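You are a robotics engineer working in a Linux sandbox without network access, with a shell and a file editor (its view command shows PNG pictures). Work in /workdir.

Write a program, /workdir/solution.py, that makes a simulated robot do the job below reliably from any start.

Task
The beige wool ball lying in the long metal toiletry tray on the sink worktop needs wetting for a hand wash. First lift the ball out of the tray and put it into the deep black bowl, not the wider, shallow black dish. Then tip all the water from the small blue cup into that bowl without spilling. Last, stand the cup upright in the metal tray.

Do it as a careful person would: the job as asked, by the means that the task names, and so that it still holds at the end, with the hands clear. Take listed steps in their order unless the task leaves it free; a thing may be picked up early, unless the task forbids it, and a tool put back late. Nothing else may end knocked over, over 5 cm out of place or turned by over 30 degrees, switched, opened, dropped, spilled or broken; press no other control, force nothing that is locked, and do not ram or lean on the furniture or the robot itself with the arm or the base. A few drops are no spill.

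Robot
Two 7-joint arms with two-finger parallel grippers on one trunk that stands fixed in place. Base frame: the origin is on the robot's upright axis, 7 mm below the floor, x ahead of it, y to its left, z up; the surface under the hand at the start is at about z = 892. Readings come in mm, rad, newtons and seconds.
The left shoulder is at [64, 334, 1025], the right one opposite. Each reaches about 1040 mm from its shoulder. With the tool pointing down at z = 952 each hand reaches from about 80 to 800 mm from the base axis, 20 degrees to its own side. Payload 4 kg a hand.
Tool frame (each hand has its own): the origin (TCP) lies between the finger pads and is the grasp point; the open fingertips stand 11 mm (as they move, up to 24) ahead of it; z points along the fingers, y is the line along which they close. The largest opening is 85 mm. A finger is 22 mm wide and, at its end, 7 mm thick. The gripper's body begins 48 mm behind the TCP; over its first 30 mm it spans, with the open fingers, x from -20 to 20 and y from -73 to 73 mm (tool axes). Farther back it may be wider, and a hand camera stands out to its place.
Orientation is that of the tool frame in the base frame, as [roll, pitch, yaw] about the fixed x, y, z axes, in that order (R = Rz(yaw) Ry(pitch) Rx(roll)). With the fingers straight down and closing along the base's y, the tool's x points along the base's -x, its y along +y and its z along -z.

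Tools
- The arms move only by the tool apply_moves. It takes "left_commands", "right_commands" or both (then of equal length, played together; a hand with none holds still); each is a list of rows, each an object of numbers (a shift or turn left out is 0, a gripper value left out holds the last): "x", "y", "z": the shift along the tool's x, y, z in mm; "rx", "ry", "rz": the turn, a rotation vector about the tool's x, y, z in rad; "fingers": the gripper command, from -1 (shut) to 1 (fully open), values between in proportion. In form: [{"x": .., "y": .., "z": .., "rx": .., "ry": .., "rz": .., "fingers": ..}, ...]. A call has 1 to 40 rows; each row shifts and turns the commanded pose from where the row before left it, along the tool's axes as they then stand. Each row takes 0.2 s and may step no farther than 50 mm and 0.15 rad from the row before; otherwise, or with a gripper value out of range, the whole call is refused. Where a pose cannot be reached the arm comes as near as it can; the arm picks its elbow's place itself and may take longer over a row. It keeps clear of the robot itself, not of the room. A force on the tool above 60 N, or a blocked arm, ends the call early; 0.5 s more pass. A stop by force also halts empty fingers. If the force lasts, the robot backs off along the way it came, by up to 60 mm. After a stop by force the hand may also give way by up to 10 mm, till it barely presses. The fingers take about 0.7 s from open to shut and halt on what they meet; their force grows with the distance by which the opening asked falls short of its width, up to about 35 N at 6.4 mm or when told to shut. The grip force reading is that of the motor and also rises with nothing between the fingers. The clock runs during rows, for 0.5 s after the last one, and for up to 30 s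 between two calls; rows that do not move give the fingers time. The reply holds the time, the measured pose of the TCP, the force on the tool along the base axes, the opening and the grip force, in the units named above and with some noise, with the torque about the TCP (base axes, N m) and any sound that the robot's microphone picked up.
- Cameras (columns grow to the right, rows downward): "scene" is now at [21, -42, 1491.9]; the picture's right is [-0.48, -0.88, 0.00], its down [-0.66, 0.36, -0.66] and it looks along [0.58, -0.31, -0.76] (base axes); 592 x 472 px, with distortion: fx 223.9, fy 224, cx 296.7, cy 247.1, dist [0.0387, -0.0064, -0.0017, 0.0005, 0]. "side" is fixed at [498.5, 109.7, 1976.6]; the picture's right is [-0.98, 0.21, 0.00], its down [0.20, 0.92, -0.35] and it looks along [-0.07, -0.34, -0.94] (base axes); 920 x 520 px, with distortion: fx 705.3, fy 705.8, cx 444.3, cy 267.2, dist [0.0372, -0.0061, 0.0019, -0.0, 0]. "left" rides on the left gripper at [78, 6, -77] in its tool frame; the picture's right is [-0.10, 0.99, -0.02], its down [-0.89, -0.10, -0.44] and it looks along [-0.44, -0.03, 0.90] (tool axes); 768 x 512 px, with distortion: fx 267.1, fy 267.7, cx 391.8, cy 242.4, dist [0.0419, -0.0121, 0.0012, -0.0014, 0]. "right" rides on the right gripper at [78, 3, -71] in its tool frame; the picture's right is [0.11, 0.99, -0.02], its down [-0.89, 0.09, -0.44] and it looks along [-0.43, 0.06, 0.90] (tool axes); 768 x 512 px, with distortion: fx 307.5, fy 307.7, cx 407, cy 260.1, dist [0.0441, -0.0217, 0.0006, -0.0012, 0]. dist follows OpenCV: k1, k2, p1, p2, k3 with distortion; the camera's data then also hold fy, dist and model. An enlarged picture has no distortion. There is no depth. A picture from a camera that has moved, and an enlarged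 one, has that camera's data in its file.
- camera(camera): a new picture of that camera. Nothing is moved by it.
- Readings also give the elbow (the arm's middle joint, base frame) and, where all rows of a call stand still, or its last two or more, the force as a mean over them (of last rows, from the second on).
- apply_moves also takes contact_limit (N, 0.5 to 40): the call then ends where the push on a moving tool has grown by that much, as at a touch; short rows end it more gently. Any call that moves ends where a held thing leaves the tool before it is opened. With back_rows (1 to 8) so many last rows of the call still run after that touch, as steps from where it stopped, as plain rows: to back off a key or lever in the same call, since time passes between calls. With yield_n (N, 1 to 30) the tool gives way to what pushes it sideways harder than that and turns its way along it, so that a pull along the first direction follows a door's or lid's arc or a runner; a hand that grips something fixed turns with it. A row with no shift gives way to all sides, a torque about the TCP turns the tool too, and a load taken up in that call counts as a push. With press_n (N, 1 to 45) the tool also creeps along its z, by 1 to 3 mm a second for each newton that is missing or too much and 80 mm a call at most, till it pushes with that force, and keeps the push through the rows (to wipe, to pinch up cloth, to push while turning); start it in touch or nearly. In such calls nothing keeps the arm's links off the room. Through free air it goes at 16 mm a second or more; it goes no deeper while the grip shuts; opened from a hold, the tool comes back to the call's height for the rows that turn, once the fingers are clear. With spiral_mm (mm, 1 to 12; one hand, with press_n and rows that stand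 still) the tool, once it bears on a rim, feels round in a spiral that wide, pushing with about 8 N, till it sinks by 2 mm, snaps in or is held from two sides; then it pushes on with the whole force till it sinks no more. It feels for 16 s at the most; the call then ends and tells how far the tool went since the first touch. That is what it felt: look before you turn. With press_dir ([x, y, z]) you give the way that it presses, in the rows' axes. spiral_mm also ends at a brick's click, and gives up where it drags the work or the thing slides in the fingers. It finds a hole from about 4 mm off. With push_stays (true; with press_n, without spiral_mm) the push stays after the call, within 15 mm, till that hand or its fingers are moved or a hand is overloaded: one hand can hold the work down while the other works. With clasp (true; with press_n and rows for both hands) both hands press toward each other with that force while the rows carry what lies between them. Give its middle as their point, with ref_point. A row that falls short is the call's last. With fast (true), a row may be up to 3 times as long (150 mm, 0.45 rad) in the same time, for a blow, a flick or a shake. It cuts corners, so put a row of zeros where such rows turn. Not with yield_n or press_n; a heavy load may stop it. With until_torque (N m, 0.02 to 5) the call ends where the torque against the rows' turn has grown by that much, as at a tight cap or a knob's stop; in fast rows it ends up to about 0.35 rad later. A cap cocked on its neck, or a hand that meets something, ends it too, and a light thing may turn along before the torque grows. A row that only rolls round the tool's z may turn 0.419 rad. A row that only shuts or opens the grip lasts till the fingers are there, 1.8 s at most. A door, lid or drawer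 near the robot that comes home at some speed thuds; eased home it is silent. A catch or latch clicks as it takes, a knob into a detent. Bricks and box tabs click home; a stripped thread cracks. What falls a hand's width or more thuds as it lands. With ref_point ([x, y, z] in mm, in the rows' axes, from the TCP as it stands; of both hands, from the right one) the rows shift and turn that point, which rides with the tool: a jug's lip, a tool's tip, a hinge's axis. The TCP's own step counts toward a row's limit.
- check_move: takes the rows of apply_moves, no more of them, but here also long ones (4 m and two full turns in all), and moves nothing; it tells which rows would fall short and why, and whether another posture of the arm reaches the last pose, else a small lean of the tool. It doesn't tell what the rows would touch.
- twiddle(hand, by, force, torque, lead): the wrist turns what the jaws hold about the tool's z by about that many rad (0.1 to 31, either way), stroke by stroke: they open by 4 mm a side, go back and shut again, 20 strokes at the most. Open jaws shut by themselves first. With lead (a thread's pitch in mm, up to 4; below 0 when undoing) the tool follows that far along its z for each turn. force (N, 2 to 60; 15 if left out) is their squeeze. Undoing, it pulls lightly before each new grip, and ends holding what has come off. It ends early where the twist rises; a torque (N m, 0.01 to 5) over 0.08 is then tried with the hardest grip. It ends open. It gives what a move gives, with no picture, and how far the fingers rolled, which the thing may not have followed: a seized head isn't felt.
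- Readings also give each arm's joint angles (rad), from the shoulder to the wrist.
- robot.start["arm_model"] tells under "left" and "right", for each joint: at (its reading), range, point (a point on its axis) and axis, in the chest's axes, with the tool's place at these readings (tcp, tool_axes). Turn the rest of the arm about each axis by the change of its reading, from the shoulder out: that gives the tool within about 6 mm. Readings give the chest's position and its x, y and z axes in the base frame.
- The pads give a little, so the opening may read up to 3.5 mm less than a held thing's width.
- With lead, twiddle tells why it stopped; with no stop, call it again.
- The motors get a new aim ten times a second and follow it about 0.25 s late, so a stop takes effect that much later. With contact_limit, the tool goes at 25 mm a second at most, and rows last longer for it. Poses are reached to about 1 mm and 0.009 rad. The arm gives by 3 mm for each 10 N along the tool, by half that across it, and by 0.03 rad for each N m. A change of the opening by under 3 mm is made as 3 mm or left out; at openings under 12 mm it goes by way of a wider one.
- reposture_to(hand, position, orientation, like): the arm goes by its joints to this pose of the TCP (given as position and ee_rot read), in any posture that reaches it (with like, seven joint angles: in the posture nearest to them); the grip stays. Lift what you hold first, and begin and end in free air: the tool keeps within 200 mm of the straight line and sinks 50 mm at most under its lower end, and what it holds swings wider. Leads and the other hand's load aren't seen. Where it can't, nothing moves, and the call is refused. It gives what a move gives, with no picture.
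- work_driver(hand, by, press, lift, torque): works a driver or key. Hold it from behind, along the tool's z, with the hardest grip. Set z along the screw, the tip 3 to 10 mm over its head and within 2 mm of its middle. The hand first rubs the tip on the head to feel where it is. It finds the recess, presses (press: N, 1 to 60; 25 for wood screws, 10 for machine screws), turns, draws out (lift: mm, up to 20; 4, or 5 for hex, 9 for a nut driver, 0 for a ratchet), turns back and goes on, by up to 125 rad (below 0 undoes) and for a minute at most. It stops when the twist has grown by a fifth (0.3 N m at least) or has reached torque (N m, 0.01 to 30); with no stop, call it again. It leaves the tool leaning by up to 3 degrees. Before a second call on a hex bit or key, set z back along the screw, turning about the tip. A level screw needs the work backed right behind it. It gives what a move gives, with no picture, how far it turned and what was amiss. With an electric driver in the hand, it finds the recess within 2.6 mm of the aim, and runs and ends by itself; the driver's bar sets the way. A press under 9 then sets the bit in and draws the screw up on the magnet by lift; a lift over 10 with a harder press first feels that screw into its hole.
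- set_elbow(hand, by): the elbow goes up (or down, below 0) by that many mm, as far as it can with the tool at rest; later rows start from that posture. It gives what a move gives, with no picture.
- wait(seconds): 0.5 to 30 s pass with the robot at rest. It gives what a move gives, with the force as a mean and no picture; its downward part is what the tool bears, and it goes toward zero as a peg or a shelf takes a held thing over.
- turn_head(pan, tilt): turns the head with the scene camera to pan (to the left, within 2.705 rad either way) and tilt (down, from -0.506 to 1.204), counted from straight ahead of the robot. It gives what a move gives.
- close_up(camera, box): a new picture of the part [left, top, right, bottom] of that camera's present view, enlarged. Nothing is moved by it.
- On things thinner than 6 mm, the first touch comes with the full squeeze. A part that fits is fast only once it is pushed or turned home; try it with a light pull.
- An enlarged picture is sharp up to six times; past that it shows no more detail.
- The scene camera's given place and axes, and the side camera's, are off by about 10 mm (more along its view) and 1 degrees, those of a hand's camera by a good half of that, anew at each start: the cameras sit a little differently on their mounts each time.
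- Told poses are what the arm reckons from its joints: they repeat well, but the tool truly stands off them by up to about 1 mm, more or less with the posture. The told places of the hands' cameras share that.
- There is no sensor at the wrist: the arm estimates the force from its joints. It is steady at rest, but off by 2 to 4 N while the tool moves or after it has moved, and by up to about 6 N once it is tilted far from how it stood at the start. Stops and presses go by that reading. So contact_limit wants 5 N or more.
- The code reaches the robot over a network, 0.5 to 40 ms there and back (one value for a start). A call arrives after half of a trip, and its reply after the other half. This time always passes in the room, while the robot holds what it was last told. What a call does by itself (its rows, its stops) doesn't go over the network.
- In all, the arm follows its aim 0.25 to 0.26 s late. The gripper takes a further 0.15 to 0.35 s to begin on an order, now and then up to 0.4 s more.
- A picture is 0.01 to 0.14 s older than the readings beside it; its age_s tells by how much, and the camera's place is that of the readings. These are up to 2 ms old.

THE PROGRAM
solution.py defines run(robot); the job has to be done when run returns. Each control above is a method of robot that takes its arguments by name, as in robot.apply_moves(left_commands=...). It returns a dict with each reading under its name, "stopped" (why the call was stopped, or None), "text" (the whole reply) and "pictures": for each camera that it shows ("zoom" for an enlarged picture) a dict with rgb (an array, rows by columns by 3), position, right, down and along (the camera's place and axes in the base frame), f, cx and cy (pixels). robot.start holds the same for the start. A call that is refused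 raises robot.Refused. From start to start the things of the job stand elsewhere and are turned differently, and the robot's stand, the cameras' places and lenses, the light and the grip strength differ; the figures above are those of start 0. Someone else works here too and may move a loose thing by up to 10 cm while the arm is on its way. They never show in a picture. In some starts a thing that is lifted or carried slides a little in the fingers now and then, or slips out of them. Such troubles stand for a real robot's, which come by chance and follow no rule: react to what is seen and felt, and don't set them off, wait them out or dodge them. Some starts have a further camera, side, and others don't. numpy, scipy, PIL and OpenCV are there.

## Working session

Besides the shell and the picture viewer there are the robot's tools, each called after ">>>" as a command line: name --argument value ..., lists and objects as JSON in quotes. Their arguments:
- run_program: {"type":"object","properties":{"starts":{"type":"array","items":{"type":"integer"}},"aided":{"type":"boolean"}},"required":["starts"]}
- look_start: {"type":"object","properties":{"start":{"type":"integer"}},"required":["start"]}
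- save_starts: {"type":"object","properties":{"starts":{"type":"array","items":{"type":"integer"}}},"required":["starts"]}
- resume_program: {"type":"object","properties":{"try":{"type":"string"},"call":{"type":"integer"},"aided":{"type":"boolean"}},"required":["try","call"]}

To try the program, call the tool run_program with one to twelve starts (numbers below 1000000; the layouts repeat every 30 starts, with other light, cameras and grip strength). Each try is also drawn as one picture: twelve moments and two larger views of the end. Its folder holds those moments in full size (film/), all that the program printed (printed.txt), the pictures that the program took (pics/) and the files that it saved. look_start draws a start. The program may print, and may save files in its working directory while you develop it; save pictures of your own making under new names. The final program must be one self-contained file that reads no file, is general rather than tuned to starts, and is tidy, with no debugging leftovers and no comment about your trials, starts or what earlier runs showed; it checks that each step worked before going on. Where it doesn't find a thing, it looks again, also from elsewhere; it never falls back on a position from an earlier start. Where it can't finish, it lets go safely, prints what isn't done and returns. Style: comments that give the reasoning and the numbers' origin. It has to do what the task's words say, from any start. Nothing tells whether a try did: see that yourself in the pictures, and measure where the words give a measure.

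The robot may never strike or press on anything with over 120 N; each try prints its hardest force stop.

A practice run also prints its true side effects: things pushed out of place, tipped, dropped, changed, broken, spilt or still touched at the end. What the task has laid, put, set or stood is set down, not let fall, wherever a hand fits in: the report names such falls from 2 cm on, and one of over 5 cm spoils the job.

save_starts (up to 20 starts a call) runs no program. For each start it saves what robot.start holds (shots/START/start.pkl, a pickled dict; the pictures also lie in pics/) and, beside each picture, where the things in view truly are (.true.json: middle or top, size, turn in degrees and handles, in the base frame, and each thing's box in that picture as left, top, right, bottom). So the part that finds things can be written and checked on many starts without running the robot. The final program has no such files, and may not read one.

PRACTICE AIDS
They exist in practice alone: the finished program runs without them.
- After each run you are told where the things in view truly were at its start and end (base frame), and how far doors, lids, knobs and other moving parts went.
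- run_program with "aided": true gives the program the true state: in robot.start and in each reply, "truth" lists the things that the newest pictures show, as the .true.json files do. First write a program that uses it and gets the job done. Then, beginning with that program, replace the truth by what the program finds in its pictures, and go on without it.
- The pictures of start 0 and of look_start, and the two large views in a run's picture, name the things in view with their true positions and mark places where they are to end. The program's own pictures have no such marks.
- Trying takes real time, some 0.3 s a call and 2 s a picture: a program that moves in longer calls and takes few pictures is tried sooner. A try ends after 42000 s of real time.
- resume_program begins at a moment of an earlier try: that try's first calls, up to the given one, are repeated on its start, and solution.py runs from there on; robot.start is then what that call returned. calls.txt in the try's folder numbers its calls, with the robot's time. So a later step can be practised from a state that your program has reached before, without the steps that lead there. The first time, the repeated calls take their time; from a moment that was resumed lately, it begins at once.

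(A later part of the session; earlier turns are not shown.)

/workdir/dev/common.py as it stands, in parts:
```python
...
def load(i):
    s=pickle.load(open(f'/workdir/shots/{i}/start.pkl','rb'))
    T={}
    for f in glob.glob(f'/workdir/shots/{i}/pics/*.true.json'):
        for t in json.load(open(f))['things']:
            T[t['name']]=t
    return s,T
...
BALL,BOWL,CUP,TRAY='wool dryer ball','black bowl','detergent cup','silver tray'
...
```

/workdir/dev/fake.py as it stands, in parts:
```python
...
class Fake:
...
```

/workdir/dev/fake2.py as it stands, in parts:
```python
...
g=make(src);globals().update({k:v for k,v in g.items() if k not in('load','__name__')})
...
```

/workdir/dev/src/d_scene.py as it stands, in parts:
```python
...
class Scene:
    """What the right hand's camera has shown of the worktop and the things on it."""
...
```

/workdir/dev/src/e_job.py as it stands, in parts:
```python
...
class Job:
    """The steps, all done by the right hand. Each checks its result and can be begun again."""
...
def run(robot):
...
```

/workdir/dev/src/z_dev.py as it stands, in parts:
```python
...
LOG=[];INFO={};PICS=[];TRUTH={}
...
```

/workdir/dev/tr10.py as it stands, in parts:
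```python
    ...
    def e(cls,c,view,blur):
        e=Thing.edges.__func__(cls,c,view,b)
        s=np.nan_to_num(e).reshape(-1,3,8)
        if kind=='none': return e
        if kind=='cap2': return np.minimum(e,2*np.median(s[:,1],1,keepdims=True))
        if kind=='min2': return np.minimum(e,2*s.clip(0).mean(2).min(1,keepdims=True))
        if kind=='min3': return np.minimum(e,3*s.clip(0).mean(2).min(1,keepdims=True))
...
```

```bash
cd /workdir/runs && for r in 034_*; do echo $r; grep -E "TROUBLE|FALSIFY|track" $r/log.txt | grep -A2 -E "FALSIFY|TROUBLE" | grep -v '^--' | cut -c1-140 | sed 's/  */ /g'; done
```

```text
034_start60
FALSIFY ball [-10. 56.91 0. ]
 track ball stayed 0.09 [-2.9 -5.2 0. 0. ] moved 0.99 [ 10.8 -57.2 0. 0. ] false 0.99 err [-0. 0.5 -0.9]
 track ball stayed 0.96 [-0.4 -0.7 0. 0. ] moved 0.96 [-0.4 -0.7 0. 0. ] false 0.42 err [-0.3 0.1 -0.9]
TROUBLE a move was stopped: stopped in row 2 (right hand): the held thing left the tool; the commanded pose is now the measured one
 track ball stayed 0.98 [ 3. -1.4 0.3 0. ] moved 0.98 [ 3. -1.4 0.3 0. ] false 0.47 err [-0.4 -0.2 -1.6]
 track ball stayed 1.00 [0.2 0.3 0. 0. ] moved 1.00 [0.2 0.3 0. 0. ] false 0.35 err [-0.3 -0.1 -1.6]
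FALSIFY bowl [-29.08 -95.29 0. ]
 track bowl stayed 0.05 [ 1.8 -3.8 0. 0. ] moved 0.72 [29.1 95.8 0. 0. ] false 0.72 err [-0.5 -0.5 -0.8]
 track bowl stayed 0.91 [0.7 0.3 0. 0. ] moved 0.91 [0.7 0.3 0. 0. ] false 0.23 err [-0.3 -0.3 -0.8]
FALSIFY cup [ -9.99 -91.9 0. ]
 track cup stayed 0.01 [ 0.8 -0.2 0. 0. ] moved 0.55 [11.1 91. 0. 0. ] false 0.55
TROUBLE the cup is not to be seen
 track cup stayed 0.01 [-8.1 0.3 0. 0. ] moved 0.93 [10.9 91.1 0. 0. ] false 0.93 err [-0.8 -1.3 -1.5]
 track cup stayed 0.97 [0.5 1.2 0. 0. ] moved 0.97 [0.5 1.2 0. 0. ] false 0.19 err [-0.5 -0.2 -1.5]
FALSIFY bowl [-52.92 76.9 0. ]
TROUBLE there is no clear way for the arm
 track bowl stayed 0.12 [-2.5 15.3 0. 0. ] moved 0.80 [ 52.5 -77.7 0. 0. ] false 0.80 err [-0.3 0.1 -1.4]
 track cup stayed 0.55 [-3.2 0.7 0. 0. ] moved 0.55 [-3.2 0.7 0. 0. ] false 0.19 err [-3.4 -0. -2. ]
FALSIFY tray [ 0. -60. 0.]
 track tray stayed 0.13 [ 1.1 13.1 -0.6 0. -0.4] moved 0.78 [-1.6 59.4 -0.6 0. -1.4] false 0.78 err [-0.7 1. 0.9]
 track tray stayed 0.75 [ 1.2 -0.5 0. 0. -1. ] moved 0.75 [ 1.4 -0.5 0. 0. -0.9] false 0.45 err [0.5 0.7 0.9]
034_start62
FALSIFY ball [-10. 41.17 0. ]
 track ball stayed 0.24 [0.4 0.4 0. 0. ] moved 0.96 [ 7.8 -40.5 0. 0. ] false 0.96 err [ 0.7 -0.7 -1.6]
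 track ball stayed 0.92 [-0. 0.2 0. 0. ] moved 0.92 [-0. 0.2 0. 0. ] false 0.41 err [ 0.7 -0.6 -1.6]
FALSIFY bowl [-22.29 -84.34 0. ]
 track bowl stayed 0.06 [2.3 1.3 0. 0. ] moved 0.68 [22.2 83.2 0. 0. ] false 0.68 err [-0.4 -1.6 -0.3]
 track bowl stayed 0.79 [0. 1.1 0. 0. ] moved 0.79 [0. 1.1 0. 0. ] false 0.26 err [-0.4 -1. -0.3]
FALSIFY cup [-2.74 71.42 0. ]
 track cup stayed 0.06 [-1.9 -6. 0. 0. ] moved 0.83 [ 2.9 -70.9 0. 0. ] false 0.83 err [-0.2 -0.9 -0.8]
 track cup stayed 0.97 [0.1 0.2 0. 0. ] moved 0.97 [0.1 0.2 0. 0. ] false 0.17 err [-0.1 -0.8 -0.8]
FALSIFY bowl [-50.34 -71.12 0. ]
 track bowl stayed 0.09 [-8.6 3.7 0. 0. ] moved 0.79 [50.4 70.9 0. 0. ] false 0.79 err [-0.5 -0.5 -0.4]
 track bowl stayed 0.80 [ 1.1 -0.2 0. 0. ] moved 0.80 [ 1.1 -0.2 0. 0. ] false 0.23 err [-0.1 -0.6 -0.4]
FALSIFY tray [ 0. 60. 0.]
 track tray stayed 0.22 [-2.3 -3.1 -0.3 0. 2.6] moved 0.71 [ -0.5 -61.5 -0.3 0. 0.8] false 0.71 err [ 4.1 -2.2 0.9]
 track tray stayed 0.67 [-0.8 0.5 0. 0. 0.9] moved 0.69 [-3.7 1.1 0. 0. 4.8] false 0.40 err [ 4.1 -2.2 0.9]
034_start64
FALSIFY ball [-10. 59.72 0. ]
 track ball stayed 0.15 [ 1.3 -5. 0. 0. ] moved 0.91 [ 9.3 -60.1 0. 0. ] false 0.91 err [-0.5 -0.4 -2. ]
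 track ball stayed 0.86 [-0.1 0.3 0. 0. ] moved 0.86 [-0.1 0.3 0. 0. ] false 0.44 err [-0.6 -0.2 -2. ]
FALSIFY bowl [ 24.77 -85.29 0. ]
 track bowl stayed 0.04 [-1.5 -3.6 0. 0. ] moved 0.68 [-25.5 84.9 0. 0. ] false 0.68 err [-1.4 -1.5 -1.7]
 track bowl stayed 0.85 [-0.3 1. 0. 0. ] moved 0.85 [-0.3 1. 0. 0. ] false 0.26 err [-1.6 -1.1 -1.7]
FALSIFY cup [-53.23 56.89 0. ]
 track cup stayed 0.02 [-2.7 -2.6 0. 0. ] moved 0.89 [ 52.5 -56.5 0. 0. ] false 0.89 err [-0.1 -0.3 -1.9]
 track cup stayed 0.95 [-0. 0.7 0. 0. ] moved 0.95 [-0. 0.7 0. 0. ] false 0.18 err [-0.1 0. -1.9]
FALSIFY bowl [-87.12 34.04 0. ]
TROUBLE there is no clear way for the arm
 track cup stayed 0.94 [ 0.5 1.1 -0.1 0. ] moved 0.94 [ 0.5 1.1 -0.1 0. ] false 0.15 err [ 0.4 -0.1 -1.9]
 track cup stayed 0.94 [-0.1 0. 0. 0. ] moved 0.94 [-0.1 0. 0. 0. ] false 0.14 err [ 0.4 -0.1 -1.9]
TROUBLE there is no clear way for the arm
 track bowl stayed 0.18 [ 2.2 -5.4 0. 0. ] moved 0.83 [ 83.8 -35.9 0. 0. ] false 0.83 err [-0.1 0.4 -1.4]
 track cup stayed 0.54 [1.4 1.6 0.2 0. ] moved 0.54 [1.4 1.6 0.2 0. ] false 0.30 err [ 1.2 0.8 -1.8]
FALSIFY tray [ 0. -60. 0.]
 track tray stayed 0.17 [-1. 11.1 0.2 0. 2.3] moved 0.63 [-3.6 59.4 0.2 0. -0.8] false 0.63 err [ 0.5 -0.3 0.6]
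 track tray stayed 0.71 [ 1.1 -0.6 0. 0. -0.5] moved 0.71 [ 1.1 -0.6 0. 0. -0.5] false 0.58 err [ 1.7 -0.5 0.6]
034_start67
FALSIFY ball [-10. 45.63 0. ]
 track ball stayed 0.17 [10.3 1.4 0. 0. ] moved 0.93 [ 9.3 -46. 0. 0. ] false 0.93 err [-0.2 -0.2 -1.8]
 track ball stayed 0.88 [0.1 0.1 0. 0. ] moved 0.88 [0.1 0.1 0. 0. ] false 0.34 err [-0.1 -0.2 -1.8]
FALSIFY bowl [-26.19 -83.36 0. ]
 track bowl stayed 0.09 [ 1.7 -9.6 0. 0. ] moved 0.77 [26.3 82.1 0. 0. ] false 0.77 err [ 0.3 -0.6 -0.5]
 track bowl stayed 0.93 [-0.2 1.4 0. 0. ] moved 0.93 [-0.2 1.4 0. 0. ] false 0.22 err [ 0.3 0.6 -0.5]
FALSIFY cup [-80.77 8.11 0. ]
 track cup stayed 0.09 [-6.3 1.4 0. 0. ] moved 0.50 [ 83.4 -11.4 0. 0. ] false 0.50
TROUBLE the cup is not to be seen
 track cup stayed 0.10 [-8.7 1. 0. 0. ] moved 0.73 [ 82.1 -10.2 0. 0. ] false 0.73 err [ 1.4 -0.8 -0.7]
 track cup stayed 0.97 [-1.9 2.5 0. 0. ] moved 0.97 [-1.9 2.5 0. 0. ] false 0.16 err [-0.6 1.4 -0.7]
FALSIFY bowl [40.5 88.02 0. ]
 track bowl stayed 0.06 [ 4.3 -0.5 0. 0. ] moved 0.59 [-40.7 -86.7 0. 0. ] false 0.59 err [-0.3 2.8 -0. ]
 track bowl stayed 0.74 [-1. -1.5 0. 0. ] moved 0.74 [-1. -1.5 0. 0. ] false 0.19 err [-0.5 1.8 -0. ]
FALSIFY tray [ 0. 60. 0.]
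 track tray stayed 0.12 [-7.3 5.1 0.4 0. 4.2] moved 0.77 [ -1.3 -61.7 0.4 0. -0. ] false 0.77 err [2.5 0.2 1.1]
 track tray stayed 0.74 [ 0. 0.8 0. 0. -0.1] moved 0.74 [ 0. 0.8 0. 0. -0.1] false 0.42 err [2.7 0.6 1.1]
034_start91
FALSIFY ball [-10. 36.14 0. ]
 track ball stayed 0.33 [ 6.2 -5.3 0. 0. ] moved 1.00 [ 9.5 -36.6 0. 0. ] false 1.00 err [ 0.1 0.8 -0.2]
 track ball stayed 1.00 [ 0. -0.3 0. 0. ] moved 1.00 [ 0. -0.3 0. 0. ] false 0.43 err [ 0.1 0.7 -0.2]
FALSIFY bowl [-60.28 50.24 0. ]
 track bowl stayed 0.18 [-5.7 1.8 0. 0. ] moved 0.64 [ 59.5 -49. 0. 0. ] false 0.64 err [-1.8 2.4 -0.6]
 track bowl stayed 0.52 [ 0.1 -0.6 0. 0. ] moved 0.52 [ 0.1 -0.6 0. 0. ] false 0.26 err [-1.8 2.2 -0.6]
FALSIFY cup [-77.16 -38.58 0. ]
 track cup stayed 0.03 [ 2.2 -2.6 0. 0. ] moved 0.75 [76. 36.6 0. 0. ] false 0.75 err [-0.2 -0.4 -0.3]
 track cup stayed 0.96 [0.4 1.7 0. 0. ] moved 0.96 [0.4 1.7 0. 0. ] false 0.16 err [ 0.1 0.8 -0.3]
FALSIFY bowl [-46.69 59.7 0. ]
 track bowl stayed 0.07 [-5.1 5.6 0. 0. ] moved 0.51 [ 47.9 -57.1 0. 0. ] false 0.51 err [-0.4 3.7 -0.6]
 track bowl stayed 0.49 [-1.1 -1.9 0. 0. ] moved 0.49 [-1.1 -1.9 0. 0. ] false 0.27 err [-0.7 3.5 -0.6]
FALSIFY tray [ 0. 60. 0.]
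 track tray stayed 0.21 [ 3.2 -0.9 -0.4 0. 2.5] moved 0.53 [ 2.1 -59.8 -0.4 0. 0.3] false 0.53 err [1.2 1.9 1.8]
 track tray stayed 0.60 [-0.4 -0.5 0. 0. -0.4] moved 0.60 [-0.4 -0.5 0. 0. -0.4] false 0.35 err [0.8 1.3 1.8]
034_start93
FALSIFY ball [-10. 32.54 0. ]
 track ball stayed 0.40 [ 6.8 -0.3 0. 0. ] moved 1.00 [ 9.4 -32.3 0. 0. ] false 1.00 err [ 0.2 0.2 -1.7]
 track ball stayed 1.00 [-0.2 -0. 0. 0. ] moved 1.00 [-0.2 -0. 0. 0. ] false 0.37 err [ 0.1 0.2 -1.7]
FALSIFY bowl [ 74.91 -21.77 0. ]
 track bowl stayed 0.08 [2.6 8. 0. 0. ] moved 0.43 [-77.9 23.9 0. 0. ] false 0.43 err [-4.9 1. -1.4]
 track bowl stayed 0.37 [1.6 1.8 0. 0. ] moved 0.37 [1.6 1.8 0. 0. ] false 0.21 err [-4.6 1.2 -1.4]
FALSIFY cup [-68.9 21.28 0. ]
 track cup stayed 0.08 [ 4.7 -0. 0. 0. ] moved 0.90 [ 68.8 -21.4 0. 0. ] false 0.90 err [-0.8 -0.6 -0.6]
 track cup stayed 1.00 [ 0.8 -0.2 0. 0. ] moved 1.00 [ 0.8 -0.2 0. 0. ] false 0.08 err [-0.2 -0.7 -0.6]
FALSIFY bowl [ 57.62 -42.9 0. ]
 track bowl stayed 0.20 [-4.9 9.3 0. 0. ] moved 0.49 [-57.4 43.2 0. 0. ] false 0.49 err [-2.8 0.5 -1. ]
 track bowl stayed 0.41 [0.4 1.8 0. 0. ] moved 0.41 [0.4 1.8 0. 0. ] false 0.21 err [-2.9 0.1 -1. ]
FALSIFY tray [ 0. 60. 0.]
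 track tray stayed 0.17 [-6.9 -7.9 -0.2 0. -0.2] moved 0.72 [ -1.1 -61.8 -0.2 0. -0.1] false 0.72 err [-0.4 -2.6 1.2]
 track tray stayed 0.68 [ 0.2 0.2 0. 0. -0.2] moved 0.69 [ 0.2 0.3 0. 0. -0.2] false 0.39 err [-0.3 -2.5 1.2]
```

```bash
cd /workdir/dev && cat > fake3.py <<'E'
from fake2 import *
import fake2
Scene.seek=lambda s,t,v,reach=0:t
Job.insist=lambda s,step:(step(),True)[1]
def one(i,bowl=None,cup=None):
    R=fake2.R=Fake(g,i);LOG.clear();fake2.OUT=OUT=[];g['print']=lambda *a:0
    for n,p in ((BOWL,bowl),(CUP,cup)):
        if p is not None: R.T[n]['centre'][:2]=p
    try: run(R)
    except Trouble as e:
        import traceback
        st=[f.name for f in traceback.extract_tb(e.__traceback__)]
        tb=e.__traceback__
        while tb.tb_next: tb=tb.tb_next
        a=tb.tb_frame.f_locals['self'];room,play,miss,_=a.debug
        k=np.argmax(np.minimum(room.min(0),3-miss))
        OUT.append('FAIL '+[n for n in st if n in('move_ball','pour','stand_cup','step_back')][0]+('.pick' if 'pick_up' in st else '')+f' {room[:,k].round()} m{miss[k]:.0f}')
    return OUT
if __name__=='__main__':
    i=int(sys.argv[1]);what=sys.argv[2]
    for x in eval(sys.argv[3]):
        for y in eval(sys.argv[4]):
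            o=one(i,**{what:(x,y)})
            print(i,what,x,y,o[-1] if 'FAIL' in o[-1] else ' | '.join([o[1],o[3]] if what=='bowl' else [o[2]]),flush=True)
E
export OMP_NUM_THREADS=1; (python3 fake3.py 10 bowl "(290,340,390)" "(-170,-250,-330,-400)" > /tmp/a.txt 2>&1 & python3 fake3.py 18 bowl "(370,420,470)" "(-170,-250,-330,-420)" > /tmp/b.txt 2>&1; wait); cat /tmp/a.txt /tmp/b.txt; python3 - <<'E'
from common import *
for i in range(20):
    T=load(i)[1];print(i,T[BOWL]['centre'],T[CUP]['centre'][:2])
E
```

```text
10 bowl 290 -170 FAIL pour.pick [-15. 256. 357.  84. 201. 134.] m0
10 bowl 290 -250 FAIL pour.pick [ -5. 202. 354.  61. 106.  96.] m0
10 bowl 290 -330 FAIL pour [ -7. 127. 381.  30.  84.  74.] m0
10 bowl 290 -400 h-120 n62/288 b  9 t 59 c-12 z136 p0.22 | h-105 n 15/84 b  8 t118 c -7 z 49 p0.07[-2. 30. 18.]
10 bowl 340 -170 FAIL pour.pick [ -1. 260. 371.  49.  30.  56.] m0
10 bowl 340 -250 FAIL pour.pick [ -6. 167. 304.  49.  30.  64.] m0
10 bowl 340 -330 FAIL pour [ -1.  79. 331.  39. 158. 120.] m0
10 bowl 340 -400 h-120 n29/288 b  7 t 52 c-11 z133 p0.44 | h -90 n 20/84 b 15 t 95 c -9 z 60 p0.07[ 5. 45.  8.]
10 bowl 390 -170 h-105 n176/288 b  9 t 59 c140 z140 p0.27 | h -45 n 48/84 b 15 t174 c 68 z 72 p0.13[-14.  34.  28.]
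10 bowl 390 -250 h-120 n164/288 b  9 t 59 c 65 z140 p0.30 | h -45 n 60/84 b 14 t116 c 68 z 72 p0.08[-17.  34.  32.]
10 bowl 390 -330 h-105 n133/288 b  7 t 59 c 25 z133 p0.54 | h -60 n 60/84 b 10 t 54 c 28 z 67 p0.12[-14.  26.  32.]
10 bowl 390 -400 h-120 n66/288 b  6 t 30 c -6 z134 p0.52 | h-105 n 40/84 b  7 t 27 c -2 z 41 p0.07[ 1. 30. 13.]
18 bowl 370 -170 FAIL pour.pick [-14. 330. 576. 158. 102.  58.] m14
18 bowl 370 -250 FAIL pour.pick [ -8. 315. 531. 175. 183. 118.] m0
18 bowl 370 -330 h -90 n224/288 b 13 t 50 c 12 z 91 p0.22 | h -45 n 58/84 b  9 t254 c 35 z 92 p0.23[-16.  31.  38.]
18 bowl 370 -420 h -75 n194/288 b 12 t 50 c -3 z 91 p0.39 | h -60 n 46/84 b  6 t284 c -5 z 56 p0.22[-7. 38.  8.]
18 bowl 420 -170 FAIL pour.pick [-19. 347. 567. 171. 111.  75.] m0
18 bowl 420 -250 FAIL pour.pick [ -5. 319. 536. 175. 173. 109.] m0
18 bowl 420 -330 h -90 n195/288 b 12 t 50 c 22 z 91 p0.23 | h -30 n 60/84 b 11 t218 c 37 z 98 p0.21[-23.  30.  44.]
18 bowl 420 -420 h -90 n94/288 b 13 t 50 c-11 z 91 p0.35 | h -45 n 48/84 b 11 t207 c -9 z 96 p0.22[-10.  41.  27.]
18 bowl 470 -170 FAIL pour.pick [ -4. 339. 523. 165. 119.  84.] m0
18 bowl 470 -250 FAIL pour [ -1. 202. 422. 172. 169. 111.] m0
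18 bowl 470 -330 h -90 n196/288 b 13 t 50 c 27 z 91 p0.23 | h -30 n 60/84 b 11 t169 c 50 z 98 p0.29[-23.  30.  44.]
18 bowl 470 -420 h-105 n107/288 b  7 t 50 c -3 z 91 p0.20 | h -90 n 53/84 b  6 t124 c  3 z 56 p0.12[ 1. 31. 20.]
0 [416.0, -239.0, 933.0] [262.0, -272.0]
1 [443.0, -380.0, 912.0] [291.0, -191.0]
2 [594.0, -202.0, 995.0] [417.0, -111.0]
3 [539.0, -401.0, 993.0] [553.0, -196.0]
4 [452.0, -274.0, 925.0] [298.0, -203.0]
5 [509.0, -253.0, 945.0] [343.0, -229.0]
6 [575.0, -333.0, 1019.0] [398.0, -146.0]
7 [533.0, -210.0, 899.0] [321.0, -216.0]
8 [563.0, -138.0, 1018.0] [347.0, -124.0]
9 [555.0, -244.0, 1038.0] [378.0, -170.0]
10 [403.0, -346.0, 892.0] [236.0, -272.0]
11 [512.0, -293.0, 919.0] [282.0, -190.0]
12 [452.0, -407.0, 990.0] [281.0, -203.0]
13 [457.0, -203.0, 928.0] [272.0, -229.0]
14 [483.0, -275.0, 920.0] [268.0, -203.0]
15 [434.0, -328.0, 898.0] [364.0, -160.0]
16 [510.0, -279.0, 1007.0] [328.0, -271.0]
17 [496.0, -270.0, 933.0] [307.0, -267.0]
18 [504.0, -391.0, 1028.0] [398.0, -176.0]
19 [456.0, -240.0, 906.0] [292.0, -272.0]
```

```bash
cd /workdir/dev; cat build.sh; wc -l src/*.py; cat src/e_job.py
```

```text
cd /workdir/dev/src
if [ "$1" = final ]; then cat a_motion.py b_sight.py c_things.py d_scene.py e_job.py | grep -v '#DEV' > /workdir/solution.py
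else cat a_motion.py b_sight.py c_things.py d_scene.py e_job.py z_dev.py $@ > /workdir/solution.py; fi
python3 -m py_compile /workdir/solution.py; rm -rf /workdir/__pycache__
  272 src/a_motion.py
  118 src/aided1.py
  159 src/aided2.py
  153 src/aided3.py
  116 src/b_sight.py
  189 src/c_things.py
  119 src/d_scene.py
  399 src/e_job.py
   14 src/moved_test.py
  251 src/old_motion.py
   45 src/pourtest.py
    5 src/ready_only.py
    3 src/survey_only.py
   35 src/z_dev.py
 1878 total


# ---------------------------------------------------------------- the ways
# A way is a list of poses with a cost of its own. It begins at a stop from which the camera sees
# the thing that it leads to. Arm.choose takes the one that best keeps off the obstacles.

def head_distance(points):
    return norm(points - (0, -20, 1500)) - 70  # round the scene camera


def obstacles(scene, *things):
    """What the arm must keep off, these small things included, and the room wanted round each."""
    tray = scene.tray

    def toiletries(points):
        """The tray's right half, and the hair dryer's stand up to 190 mm in front of it."""
        return norm(np.maximum(0, (points - tray.foot) @ tray.axes - (-10, 190)))

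    def wall(points):
        return (points - tray.foot) @ tray.axes[:, 1] + tray.WIDTH * tray.size / 2 + 15

    def trunk(points):
        return off_line(points, [(-60, 0, 700), (-60, 0, 1450)]) - 40

    def cord(points):
        """It may hang right over the bowl. It gives to a brush, but must not get round a part."""
        return off_line(points, scene.cord) + 18  # a little less than the radius of such a part

    return ([(scene.bowl.distance, 8), (toiletries, 25), (wall, 15), (cord, 48), (trunk, 60),
             (head_distance, 40)]
            + [(lambda points, it=thing: norm(points - it.centre) - it.size, 25)
               for thing in things])


def route(start, stop):
    """To a stop: up first, then across on the side of the sink, where nothing stands."""
    middle, (_, y, z) = between(start, stop, 0.5), np.maximum(start.p, stop.p)
    return [Pose(at_height(start.p, z), start.R), Pose(np.array([middle.p[0], y, z]), middle.R)]


def ways_to_ball(scene):
    """From the front, since the wall and the hair dryer leave no room straight above the tray."""
    for heading, tilt in itertools.product(range(-90, 21, 10), range(30, 66, 5)):
        grasp = Pose(scene.ball.centre + 2 * UP, aim(heading, tilt))
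        yield ((tilt - 40) / 30) ** 2, [shifted(grasp, 70, 70), shifted(grasp, 50, 15), grasp]


def ways_into_bowl(scene):
    """Steeply, to fit in, and to the edge of the flat floor, which leaves room for the cup."""
    bowl, radius = scene.bowl, scene.ball.size
    for heading, tilt, side, roll in itertools.product(
            range(-120, -14, 15), (22, 30, 36), (-60, -30, 0, 30), (0, 20, 40)):
        # A roll takes the camera toward the wall, where the cord hangs higher.
        ahead, rolled = level(heading), turn(-np.radians(roll) * UP)
        R = aim(heading, tilt) @ rolled
        # The squeezed ball is 3 mm taller, and its middle lies 5 mm ahead of the TCP.
        spot = bowl.foot + 0.33 * bowl.size * level(heading + side)
        down = Pose(spot + (FLOOR + radius + 2) * UP - 5 * R[:, 2], R)
        # The hand comes in flatter than it ends, so that it ducks under the cord.
        stop = Pose(bowl.mouth + (radius + 30) * UP - bowl.size * ahead, aim(heading, 35))
        entry = Pose(bowl.mouth + 20 * (UP - level(heading - roll)), aim(heading, 42) @ rolled)
        # The cup is tipped toward the wall, so the ball is least in its way at the front right.
        cost = ((heading + side + 135) / 70) ** 2 + roll / 100
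        yield cost, [stop, entry, shifted(down, 20, 5), down]


def ways_to_cup(scene):
    """Across the cup just under its rim, with the fingertips 9 mm above the worktop."""
    for heading in range(-110, 1, 10):
        grasp = Pose(scene.cup.foot + 24 * UP - 4 * level(heading), aim(heading, CUP_TILT))
        yield 0, [shifted(grasp, 40, 110), shifted(grasp, 25, 30), grasp]


def ways_to_pour(scene, hold):
    """Over the rim, down into the bowl and round; `hold` is the cup's foot in the tool frame."""
    bowl = scene.bowl
    for heading in range(-105, -14, 15):
        # From 60 mm before the rim the camera sees the bowl past the cup, which is 30 mm above it.
        ahead = level(heading)
        stop = Pose(bowl.mouth + 55 * UP - (bowl.size + 60) * ahead, aim(heading, CUP_TILT))
        for cost, poses in tippings(scene, hold, heading):
            over = at_height(poses[0].p, max(stop.p[2], poses[0].p[2] + 5)) - 25 * ahead
            yield cost, [stop, Pose(over, stop.R)] + poses


def tippings(scene, hold, heading):
    """For the better spots in the bowl: a cost, and poses that tip the cup there by 120 degrees.

    The cup turns about its own middle, while the hand keeps its heading, so that the wrist does
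    most of the work by rolling. At each angle the cup is as low as bowl and ball allow, since
    water splashes the more the farther it falls.
    """
    cup, bowl, ball = scene.cup, scene.bowl, scene.ball
    upright, toward = aim(heading, CUP_TILT), level(heading + 25)
    turns = turn(np.cross(UP, toward) * np.radians(np.arange(0, 121, 5))[:, None]) @ upright
    turns = turn(UP * np.radians(heading - heading_of(turns[:, :, 2].T))[:, None]) @ turns
    # Hand and cup as spheres with 6 mm to spare, in tool axes from the cup's middle.
    middle = hold + cup.height / 2 * UP @ upright
    lip = (cup.size * toward + cup.height / 2 * UP) @ upright
    hand = hand_spheres(2 * cup.size)
    rings = [(cup.size - 1) * circle(18) + side * (cup.height / 2 - 2) * UP for side in (-1, 1)]
    body = np.vstack([hand[:, :3] - middle, np.vstack(rings) @ upright])
    radii = np.r_[hand[:, 3], [2] * 36] + 6

    spots = np.vstack([at_height(bowl.foot, 0) + share * bowl.size * circle(12)
                       for share in (0.1, 0.2, 0.3, 0.4)])
    spheres = spots[:, None, None] + body @ turns.swapaxes(1, 2)  # by spot, angle and sphere
    out = norm((spheres - bowl.foot)[..., :2])
    inside_and_out = bowl.size * np.vstack([bowl.PROFILE, (1.6, 0.1)]).T
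    ground = scene.top + np.interp(np.clip(bowl.size, out - radii, out + radii), *inside_and_out)
    overlap = (radii + ball.size) ** 2 - norm((spheres - ball.centre)[..., :2]) ** 2
    on_ball = np.where(overlap > 0, ball.centre[2] + np.sqrt(np.abs(overlap)), 0)
    heights = (np.maximum(ground + radii, on_ball) - spheres[..., 2]).max(-1)
    middles = spots[:, None] + heights[..., None] * UP

    # The water runs out between 15 and 60 degrees. It should leave the lip low down, well inside
    # the rim and beside the ball, from which it would bounce.
    lips = middles + turns @ lip
    drop = lips[:, 4:12, 2].mean(1) - bowl.mouth[2]
    inside = (bowl.size - norm((lips[:, 3:] - bowl.foot)[..., :2])).min(1)
    beside = (norm((lips[:, 3:13] - ball.centre)[..., :2]) - ball.size).min(1)
    costs = drop / 10 + (np.maximum(0, 35 - inside) ** 2 + np.maximum(0, 15 - beside) ** 2) / 100
    for spot in np.argsort(costs)[:12]:
        INFO[tuple(middles[spot, 0] - turns[0] @ middle)] = np.round([drop[spot], inside[spot], beside[spot]])  #DEV
        yield costs[spot], [Pose(p - R @ middle, R) for p, R in zip(middles[spot], turns)]


def ways_into_tray(scene, hold):
    """To the middle of the free half, where the fingers fit between its end and the toiletries."""
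    tray = scene.tray
    spot = tray.foot + tray.size / 4 * tray.axes[:, 0] + FLOOR * UP
    for heading in range(-40, 21, 5):
        R = aim(heading, CUP_TILT)
        down = Pose(spot - R @ hold, R)
        # From 240 mm before the spot the camera sees the tray past the cup.
        stop = Pose(at_height(spot, scene.bowl.mouth[2] + 60) - 240 * level(heading), R)
        yield 0, [stop, shifted(down, 80, 70), shifted(down, up=35), down]


# ---------------------------------------------------------------- the job

# Places for the hand from which its camera overlooks the worktop, 200 mm or more above it and on
# the sink's side of the cord: x, y, z, heading and tilt.
LOOKOUTS = [Pose(np.array(place, float), aim(heading, tilt)) for *place, heading, tilt in (
    (330, -140, 1230, -30, 38), (420, -120, 1210, -65, 33),  # down at the worktop's front
    (440, -150, 1220, -50, 72), (570, -30, 1190, -54, 72),  # across at the cord
    (540, 20, 1190, -45, 47),  # with the bright sink behind both fingers
    (600, -80, 1200, -10, 48))]  # toward the wall


class Job:
    """The steps, all done by the right hand. Each checks its result and can be begun again."""

    def __init__(self, robot):
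        self.robot, self.arm, self.scene = robot, Arm(robot, "right", robot.start), Scene()
        self.troubles = Trouble, robot.Refused
        self.attempt = 0  # at the present step
        # The thing in the hand, the pose at which it was taken, and its foot in the tool frame.
        self.load = self.home = self.hold = None
        self.looks_of_cup = []  # its bareness at each look while it was held

    def insist(self, step):
        """Tries a step till it has worked, six times at most; tells whether it did."""
        for self.attempt in range(6):
            try:
                step()
                return True
            except self.troubles as trouble:
                print(f"Trouble: {trouble}")
                self.let_go()
        return False

    # ------------------------------------------------------------ the steps

    def get_ready(self):
        """The left hand makes room. The right one starts by the cord: it draws back, then aside."""
        def shift(arm, place, roll, pace):
            ways = [(abs(angle) / 2, [Pose(np.array(place, float), arm.pose.R @ turn(angle * UP))])
                    for angle in np.linspace(-roll, roll, 5)]  # rolls keep the wrist off its end
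            arm.follow(arm.choose(ways, [(head_distance, 40)]), pace)

        x, y, z = self.arm.pose.p
        shift(Arm(self.robot, "left", self.arm.reply), (330, 400, 1220), 1.2, 40)
        if x > 420:
            # So far ahead the cord passes beside the hand, and a knuckle would hook it. Rising
            # sheds it from a finger; a step of the knuckle's width frees the wrist's right side.
            shift(self.arm, (x, y, 1210), 0.5, 20)
            y += 35
            shift(self.arm, (x, y, 1210), 0.5, 20)
        shift(self.arm, (min(x, 320), y, max(z, 1210)), 0.5, 20)
        shift(self.arm, (350, -130, 1220), 1.2, 40)
        self.arm.reposture(LOOKOUTS[0])

    def survey(self):
        self.scene.take_in(self.look_round())

    def move_ball(self):
        arm, scene, ball, bowl = self.arm, self.scene, self.scene.ball, self.scene.bowl
        self.find_again(ball, bowl)
        if bowl.holds(ball):
            return
        self.pick_up(ball, lambda: ways_to_ball(scene), squeeze=18)  # about 4 N on the soft wool
        arm.follow([shifted(self.home, 70, 70)], 25)
        stop, entry, above, down = self.approach(bowl, lambda: ways_into_bowl(scene))
        arm.follow([stop, entry], 20)
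        self.mind_bowl()
        arm.follow([above], 20)
        arm.follow([down], 10, touch=7)
        if arm.pose.p[2] > down.p[2] + 15:
            raise Trouble("the ball didn't get down to the bowl's floor")
        self.release([above, entry, stop])
        view = self.look()
        scene.track(bowl, [view])
        scene.track(ball, [view])
        if not bowl.holds(ball):
            raise Trouble("the ball isn't in the bowl")

    def pour(self):
        arm, scene, cup, bowl = self.arm, self.scene, self.scene.cup, self.scene.bowl
        self.find_again(cup, bowl)
        self.pick_up(cup, lambda: ways_to_cup(scene), CUP_SQUEEZE)
        self.need_firm_hold()
        stop, over, *poses = self.approach(bowl, lambda: ways_to_pour(scene, self.hold), GENTLE, 0)
        dev("   drop inside beside", INFO[tuple(poses[0].p)])  #DEV
        self.need_firm_hold()
        arm.follow([stop, over], GENTLE)
        self.mind_bowl()
        arm.follow(poses[:1], GENTLE)
        try:
            arm.follow(poses[1:], 45)  # in one brisk turn, so that nothing dribbles down the cup
            arm.rows([{}] * 3)  # for the last drops
        finally:  # the hand fits out of the bowl only the way it came, also after a stop
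            reached = np.argmin([span(arm.pose, pose) for pose in poses])
            arm.follow([shifted(pose, up=15) for pose in poses[reached::-1]] + [over, stop], 48)
        self.check_hold()
        if self.looks_of_cup[-1] < min(self.looks_of_cup) + 0.35:
            raise Trouble("there is still water in the cup")

    def stand_cup(self):
        arm, scene, cup, tray = self.arm, self.scene, self.scene.cup, self.scene.tray
        if not self.load:
            self.find_again(cup, tray)
            if tray.holds(cup):
                return
            self.pick_up(cup, lambda: ways_to_cup(scene), CUP_SQUEEZE)
        arm.raise_elbow()
        _, near, above, down = self.approach(tray, lambda: ways_into_tray(scene, self.hold))
        arm.follow([near, above], 30)
        if not arm.follow([shifted(down, up=-15)], 5, touch=6):
            raise Trouble("the cup didn't meet the tray's floor")
        self.check_hold()
        if cup.foot[2] > scene.top + FLOOR + 10:  # on the rim it would be 14 mm above the floor
            raise Trouble("the cup stopped above the tray's floor")
        self.release([shifted(arm.pose, 25, 30), near])
        scene.track(cup, [self.look()])  # its outline fits only if it stands upright
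        if not tray.holds(cup):
            raise Trouble("the cup doesn't stand inside the tray")

    def step_back(self):
        self.arm.follow(route(self.arm.pose, LOOKOUTS[-1]) + LOOKOUTS[-1:])

    # ------------------------------------------------------------ looking

    def look(self, past_hand=True):
        picture = self.robot.camera(camera="right")["pictures"]["right"]
        blind = []
        if past_hand:
            blind = [sphere + (0, 0, 0, 5) for sphere in hand_spheres(self.arm.reading("width"))
                     if sphere[2] > -90]  # the rest is behind the camera
            blind += [(0, 0, 3, self.load.size + 8)] if self.load else []
        return View(picture, self.arm.pose, self.scene.mount, blind)

    def look_round(self):
        """Views from all lookouts; the next attempts take them from a little elsewhere."""
        views, change = [], self.attempt % 3
        self.arm.raise_elbow()
        for place, R in LOOKOUTS:
            self.arm.follow([Pose(place + (20 * change, 0, 0), turn(0.15 * change * UP) @ R)])
            views.append(self.look())
        return views

    def find_again(self, thing, goal):
        """After a trouble: looks for the thing from here, or next for both from the lookouts."""
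        if self.attempt == 1:
            self.scene.track(thing, [self.look()])
        elif self.attempt > 1:
            views = self.look_round()
            self.scene.track(goal, views)
            self.scene.track(thing, views, reach=500)

    def approach(self, thing, ways, pace=40, loose=LOOSE):
        """Goes to the best way's stop and looks for the thing, anew if it has been moved.

        Gives the way on from there, fitted to what it saw, with room to open by `loose` mm.
        """
        arm, scene = self.arm, self.scene
        opening = 2 * self.load.size + loose if self.load else OPEN
        shunned = obstacles(scene, *([scene.cup] if thing is scene.ball else []))
        for _ in range(3):
            paths = [(cost, route(arm.pose, way[0]) + way) for cost, way in ways()]
            arm.follow(arm.choose(paths, shunned, opening)[:3], pace)
            if self.load:
                self.check_hold()
            scene.track(thing, [self.look()])
            onward = [(cost, way) for cost, way in ways() if span(arm.pose, way[0]) < 20]
            if onward:
                return arm.choose(onward, shunned, opening)
        raise Trouble(f"the {thing.NAME} doesn't stay in its place")

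    def mind_bowl(self):
        """A last look before the hand dips in; its load hides much of the rim, but not a move."""
        bowl = self.scene.bowl
        if norm(self.scene.seek(bowl, [self.look()]).foot - bowl.foot) > 15:
            raise Trouble("the bowl has moved")

    # ------------------------------------------------------------ holding

    def pick_up(self, thing, ways, squeeze):
        """Grips the thing `squeeze` mm narrower than it is, and lifts it off its ground."""
        arm, scene = self.arm, self.scene
        arm.raise_elbow()
        _, near, grasp = self.approach(thing, ways)
        arm.follow([near])
        before = thing.foot
        scene.track(thing, [self.look()])
        scene.adjust()
        shift = thing.foot - before
        if norm(shift) > 15:
            raise Trouble(f"the {thing.NAME} has moved")
        if arm.follow([Pose(pose.p + shift, pose.R) for pose in (near, grasp)], 10, touch=10):
            raise Trouble(f"the hand touched something on its way to the {thing.NAME}")
        arm.fingers(2 * thing.size - squeeze)
        scene.displace(thing, thing.foot)
        if thing is scene.cup:  # how large it looks while it still stands is the gauge for a slide
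            thing.numbers = Cup.fitted([self.look(past_hand=False)], thing.numbers, (5, 5, 0, 2),
                                       reaches=NEAR_REACHES).checked().numbers
        self.load, self.home = thing, arm.pose
        self.hold = (thing.foot - self.home.p) @ self.home.R
        arm.follow([shifted(self.home, up=25)], 10)
        self.check_hold()

    def check_hold(self):
        """Feels that the load is there, and sees how the cup sits and what is in it."""
        pose, cup = self.arm.pose, self.scene.cup
        if not self.arm.grips:
            raise Trouble(f"the {self.load.NAME} isn't in the hand")
        if self.load is cup:
            view, expected = self.look(past_hand=False), pose.p + pose.R @ self.hold
            cup.numbers = Cup.fitted([view], np.r_[expected, cup.size], (5, 5, 10, 0),
                                     reaches=NEAR_REACHES).checked(BONUS).numbers
            dev("  in hand", (cup.foot - expected).round(1), "bare %.2f" % cup.bareness(view))  #DEV
            if norm(cup.foot - expected) > 3:  # it has slid; less is within the error
                self.hold = (cup.foot - pose.p) @ pose.R
            self.looks_of_cup.append(cup.bareness(view))
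            cup.numbers[:3] = pose.p + pose.R @ self.hold

    def need_firm_hold(self):
        """The pads overlap the cup's wall by 19 mm; a full cup wants more than half of that."""
        if (self.home.p + self.home.R @ self.hold)[2] < self.scene.top - 8:
            raise Trouble("the cup has slid down in the fingers")

    def release(self, way_out):
        """Opens fully only outside, so that the fingers touch nothing beside the load."""
        if self.load:
            self.scene.displace(self.load, self.arm.pose.p + self.arm.pose.R @ self.hold)
            self.arm.fingers(2 * self.load.size + LOOSE)
            self.load = None
        self.arm.follow(way_out, 20)
        self.arm.fingers(OPEN)

    def let_go(self):
        """After a trouble: sets what is still held down where it was taken, and backs off."""
        arm = self.arm
        if self.scene.cord is None:  # the hand has not come down yet
            return
        clear = self.scene.bowl.mouth[2] + 65  # at this height a load passes over the bowl
        if self.load and arm.grips:
            with suppress(*self.troubles):
                if norm((arm.pose.p - self.home.p)[:2]) > 10:
                    over = Pose(at_height(self.home.p, clear), self.home.R)
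                    arm.follow(route(arm.pose, over) + [over, shifted(self.home, up=30)], GENTLE)
            with suppress(*self.troubles):
                arm.follow([Pose(at_height(arm.pose.p, self.home.p[2] - 2), arm.pose.R)], 4, 6)
        with suppress(*self.troubles):
            self.release([shifted(arm.pose, 25, 30),
                          shifted(arm.pose, 40, max(30, clear - 20 - arm.pose.p[2]))])


def run(robot):
    job = Job(robot)
    steps = [(job.get_ready, "bring the hand over the worktop"),
             (job.survey, "find the things"),
             (job.move_ball, "put the ball into the bowl"),
             (job.pour, "tip the water into the bowl"),
             (job.stand_cup, "stand the cup in the tray"),
             (job.step_back, "take the hand away")]
    while steps and job.insist(steps[0][0]):
        steps.pop(0)
    print("Not done: " + ", ".join(name for _, name in steps) if steps else "The job is done.")
```

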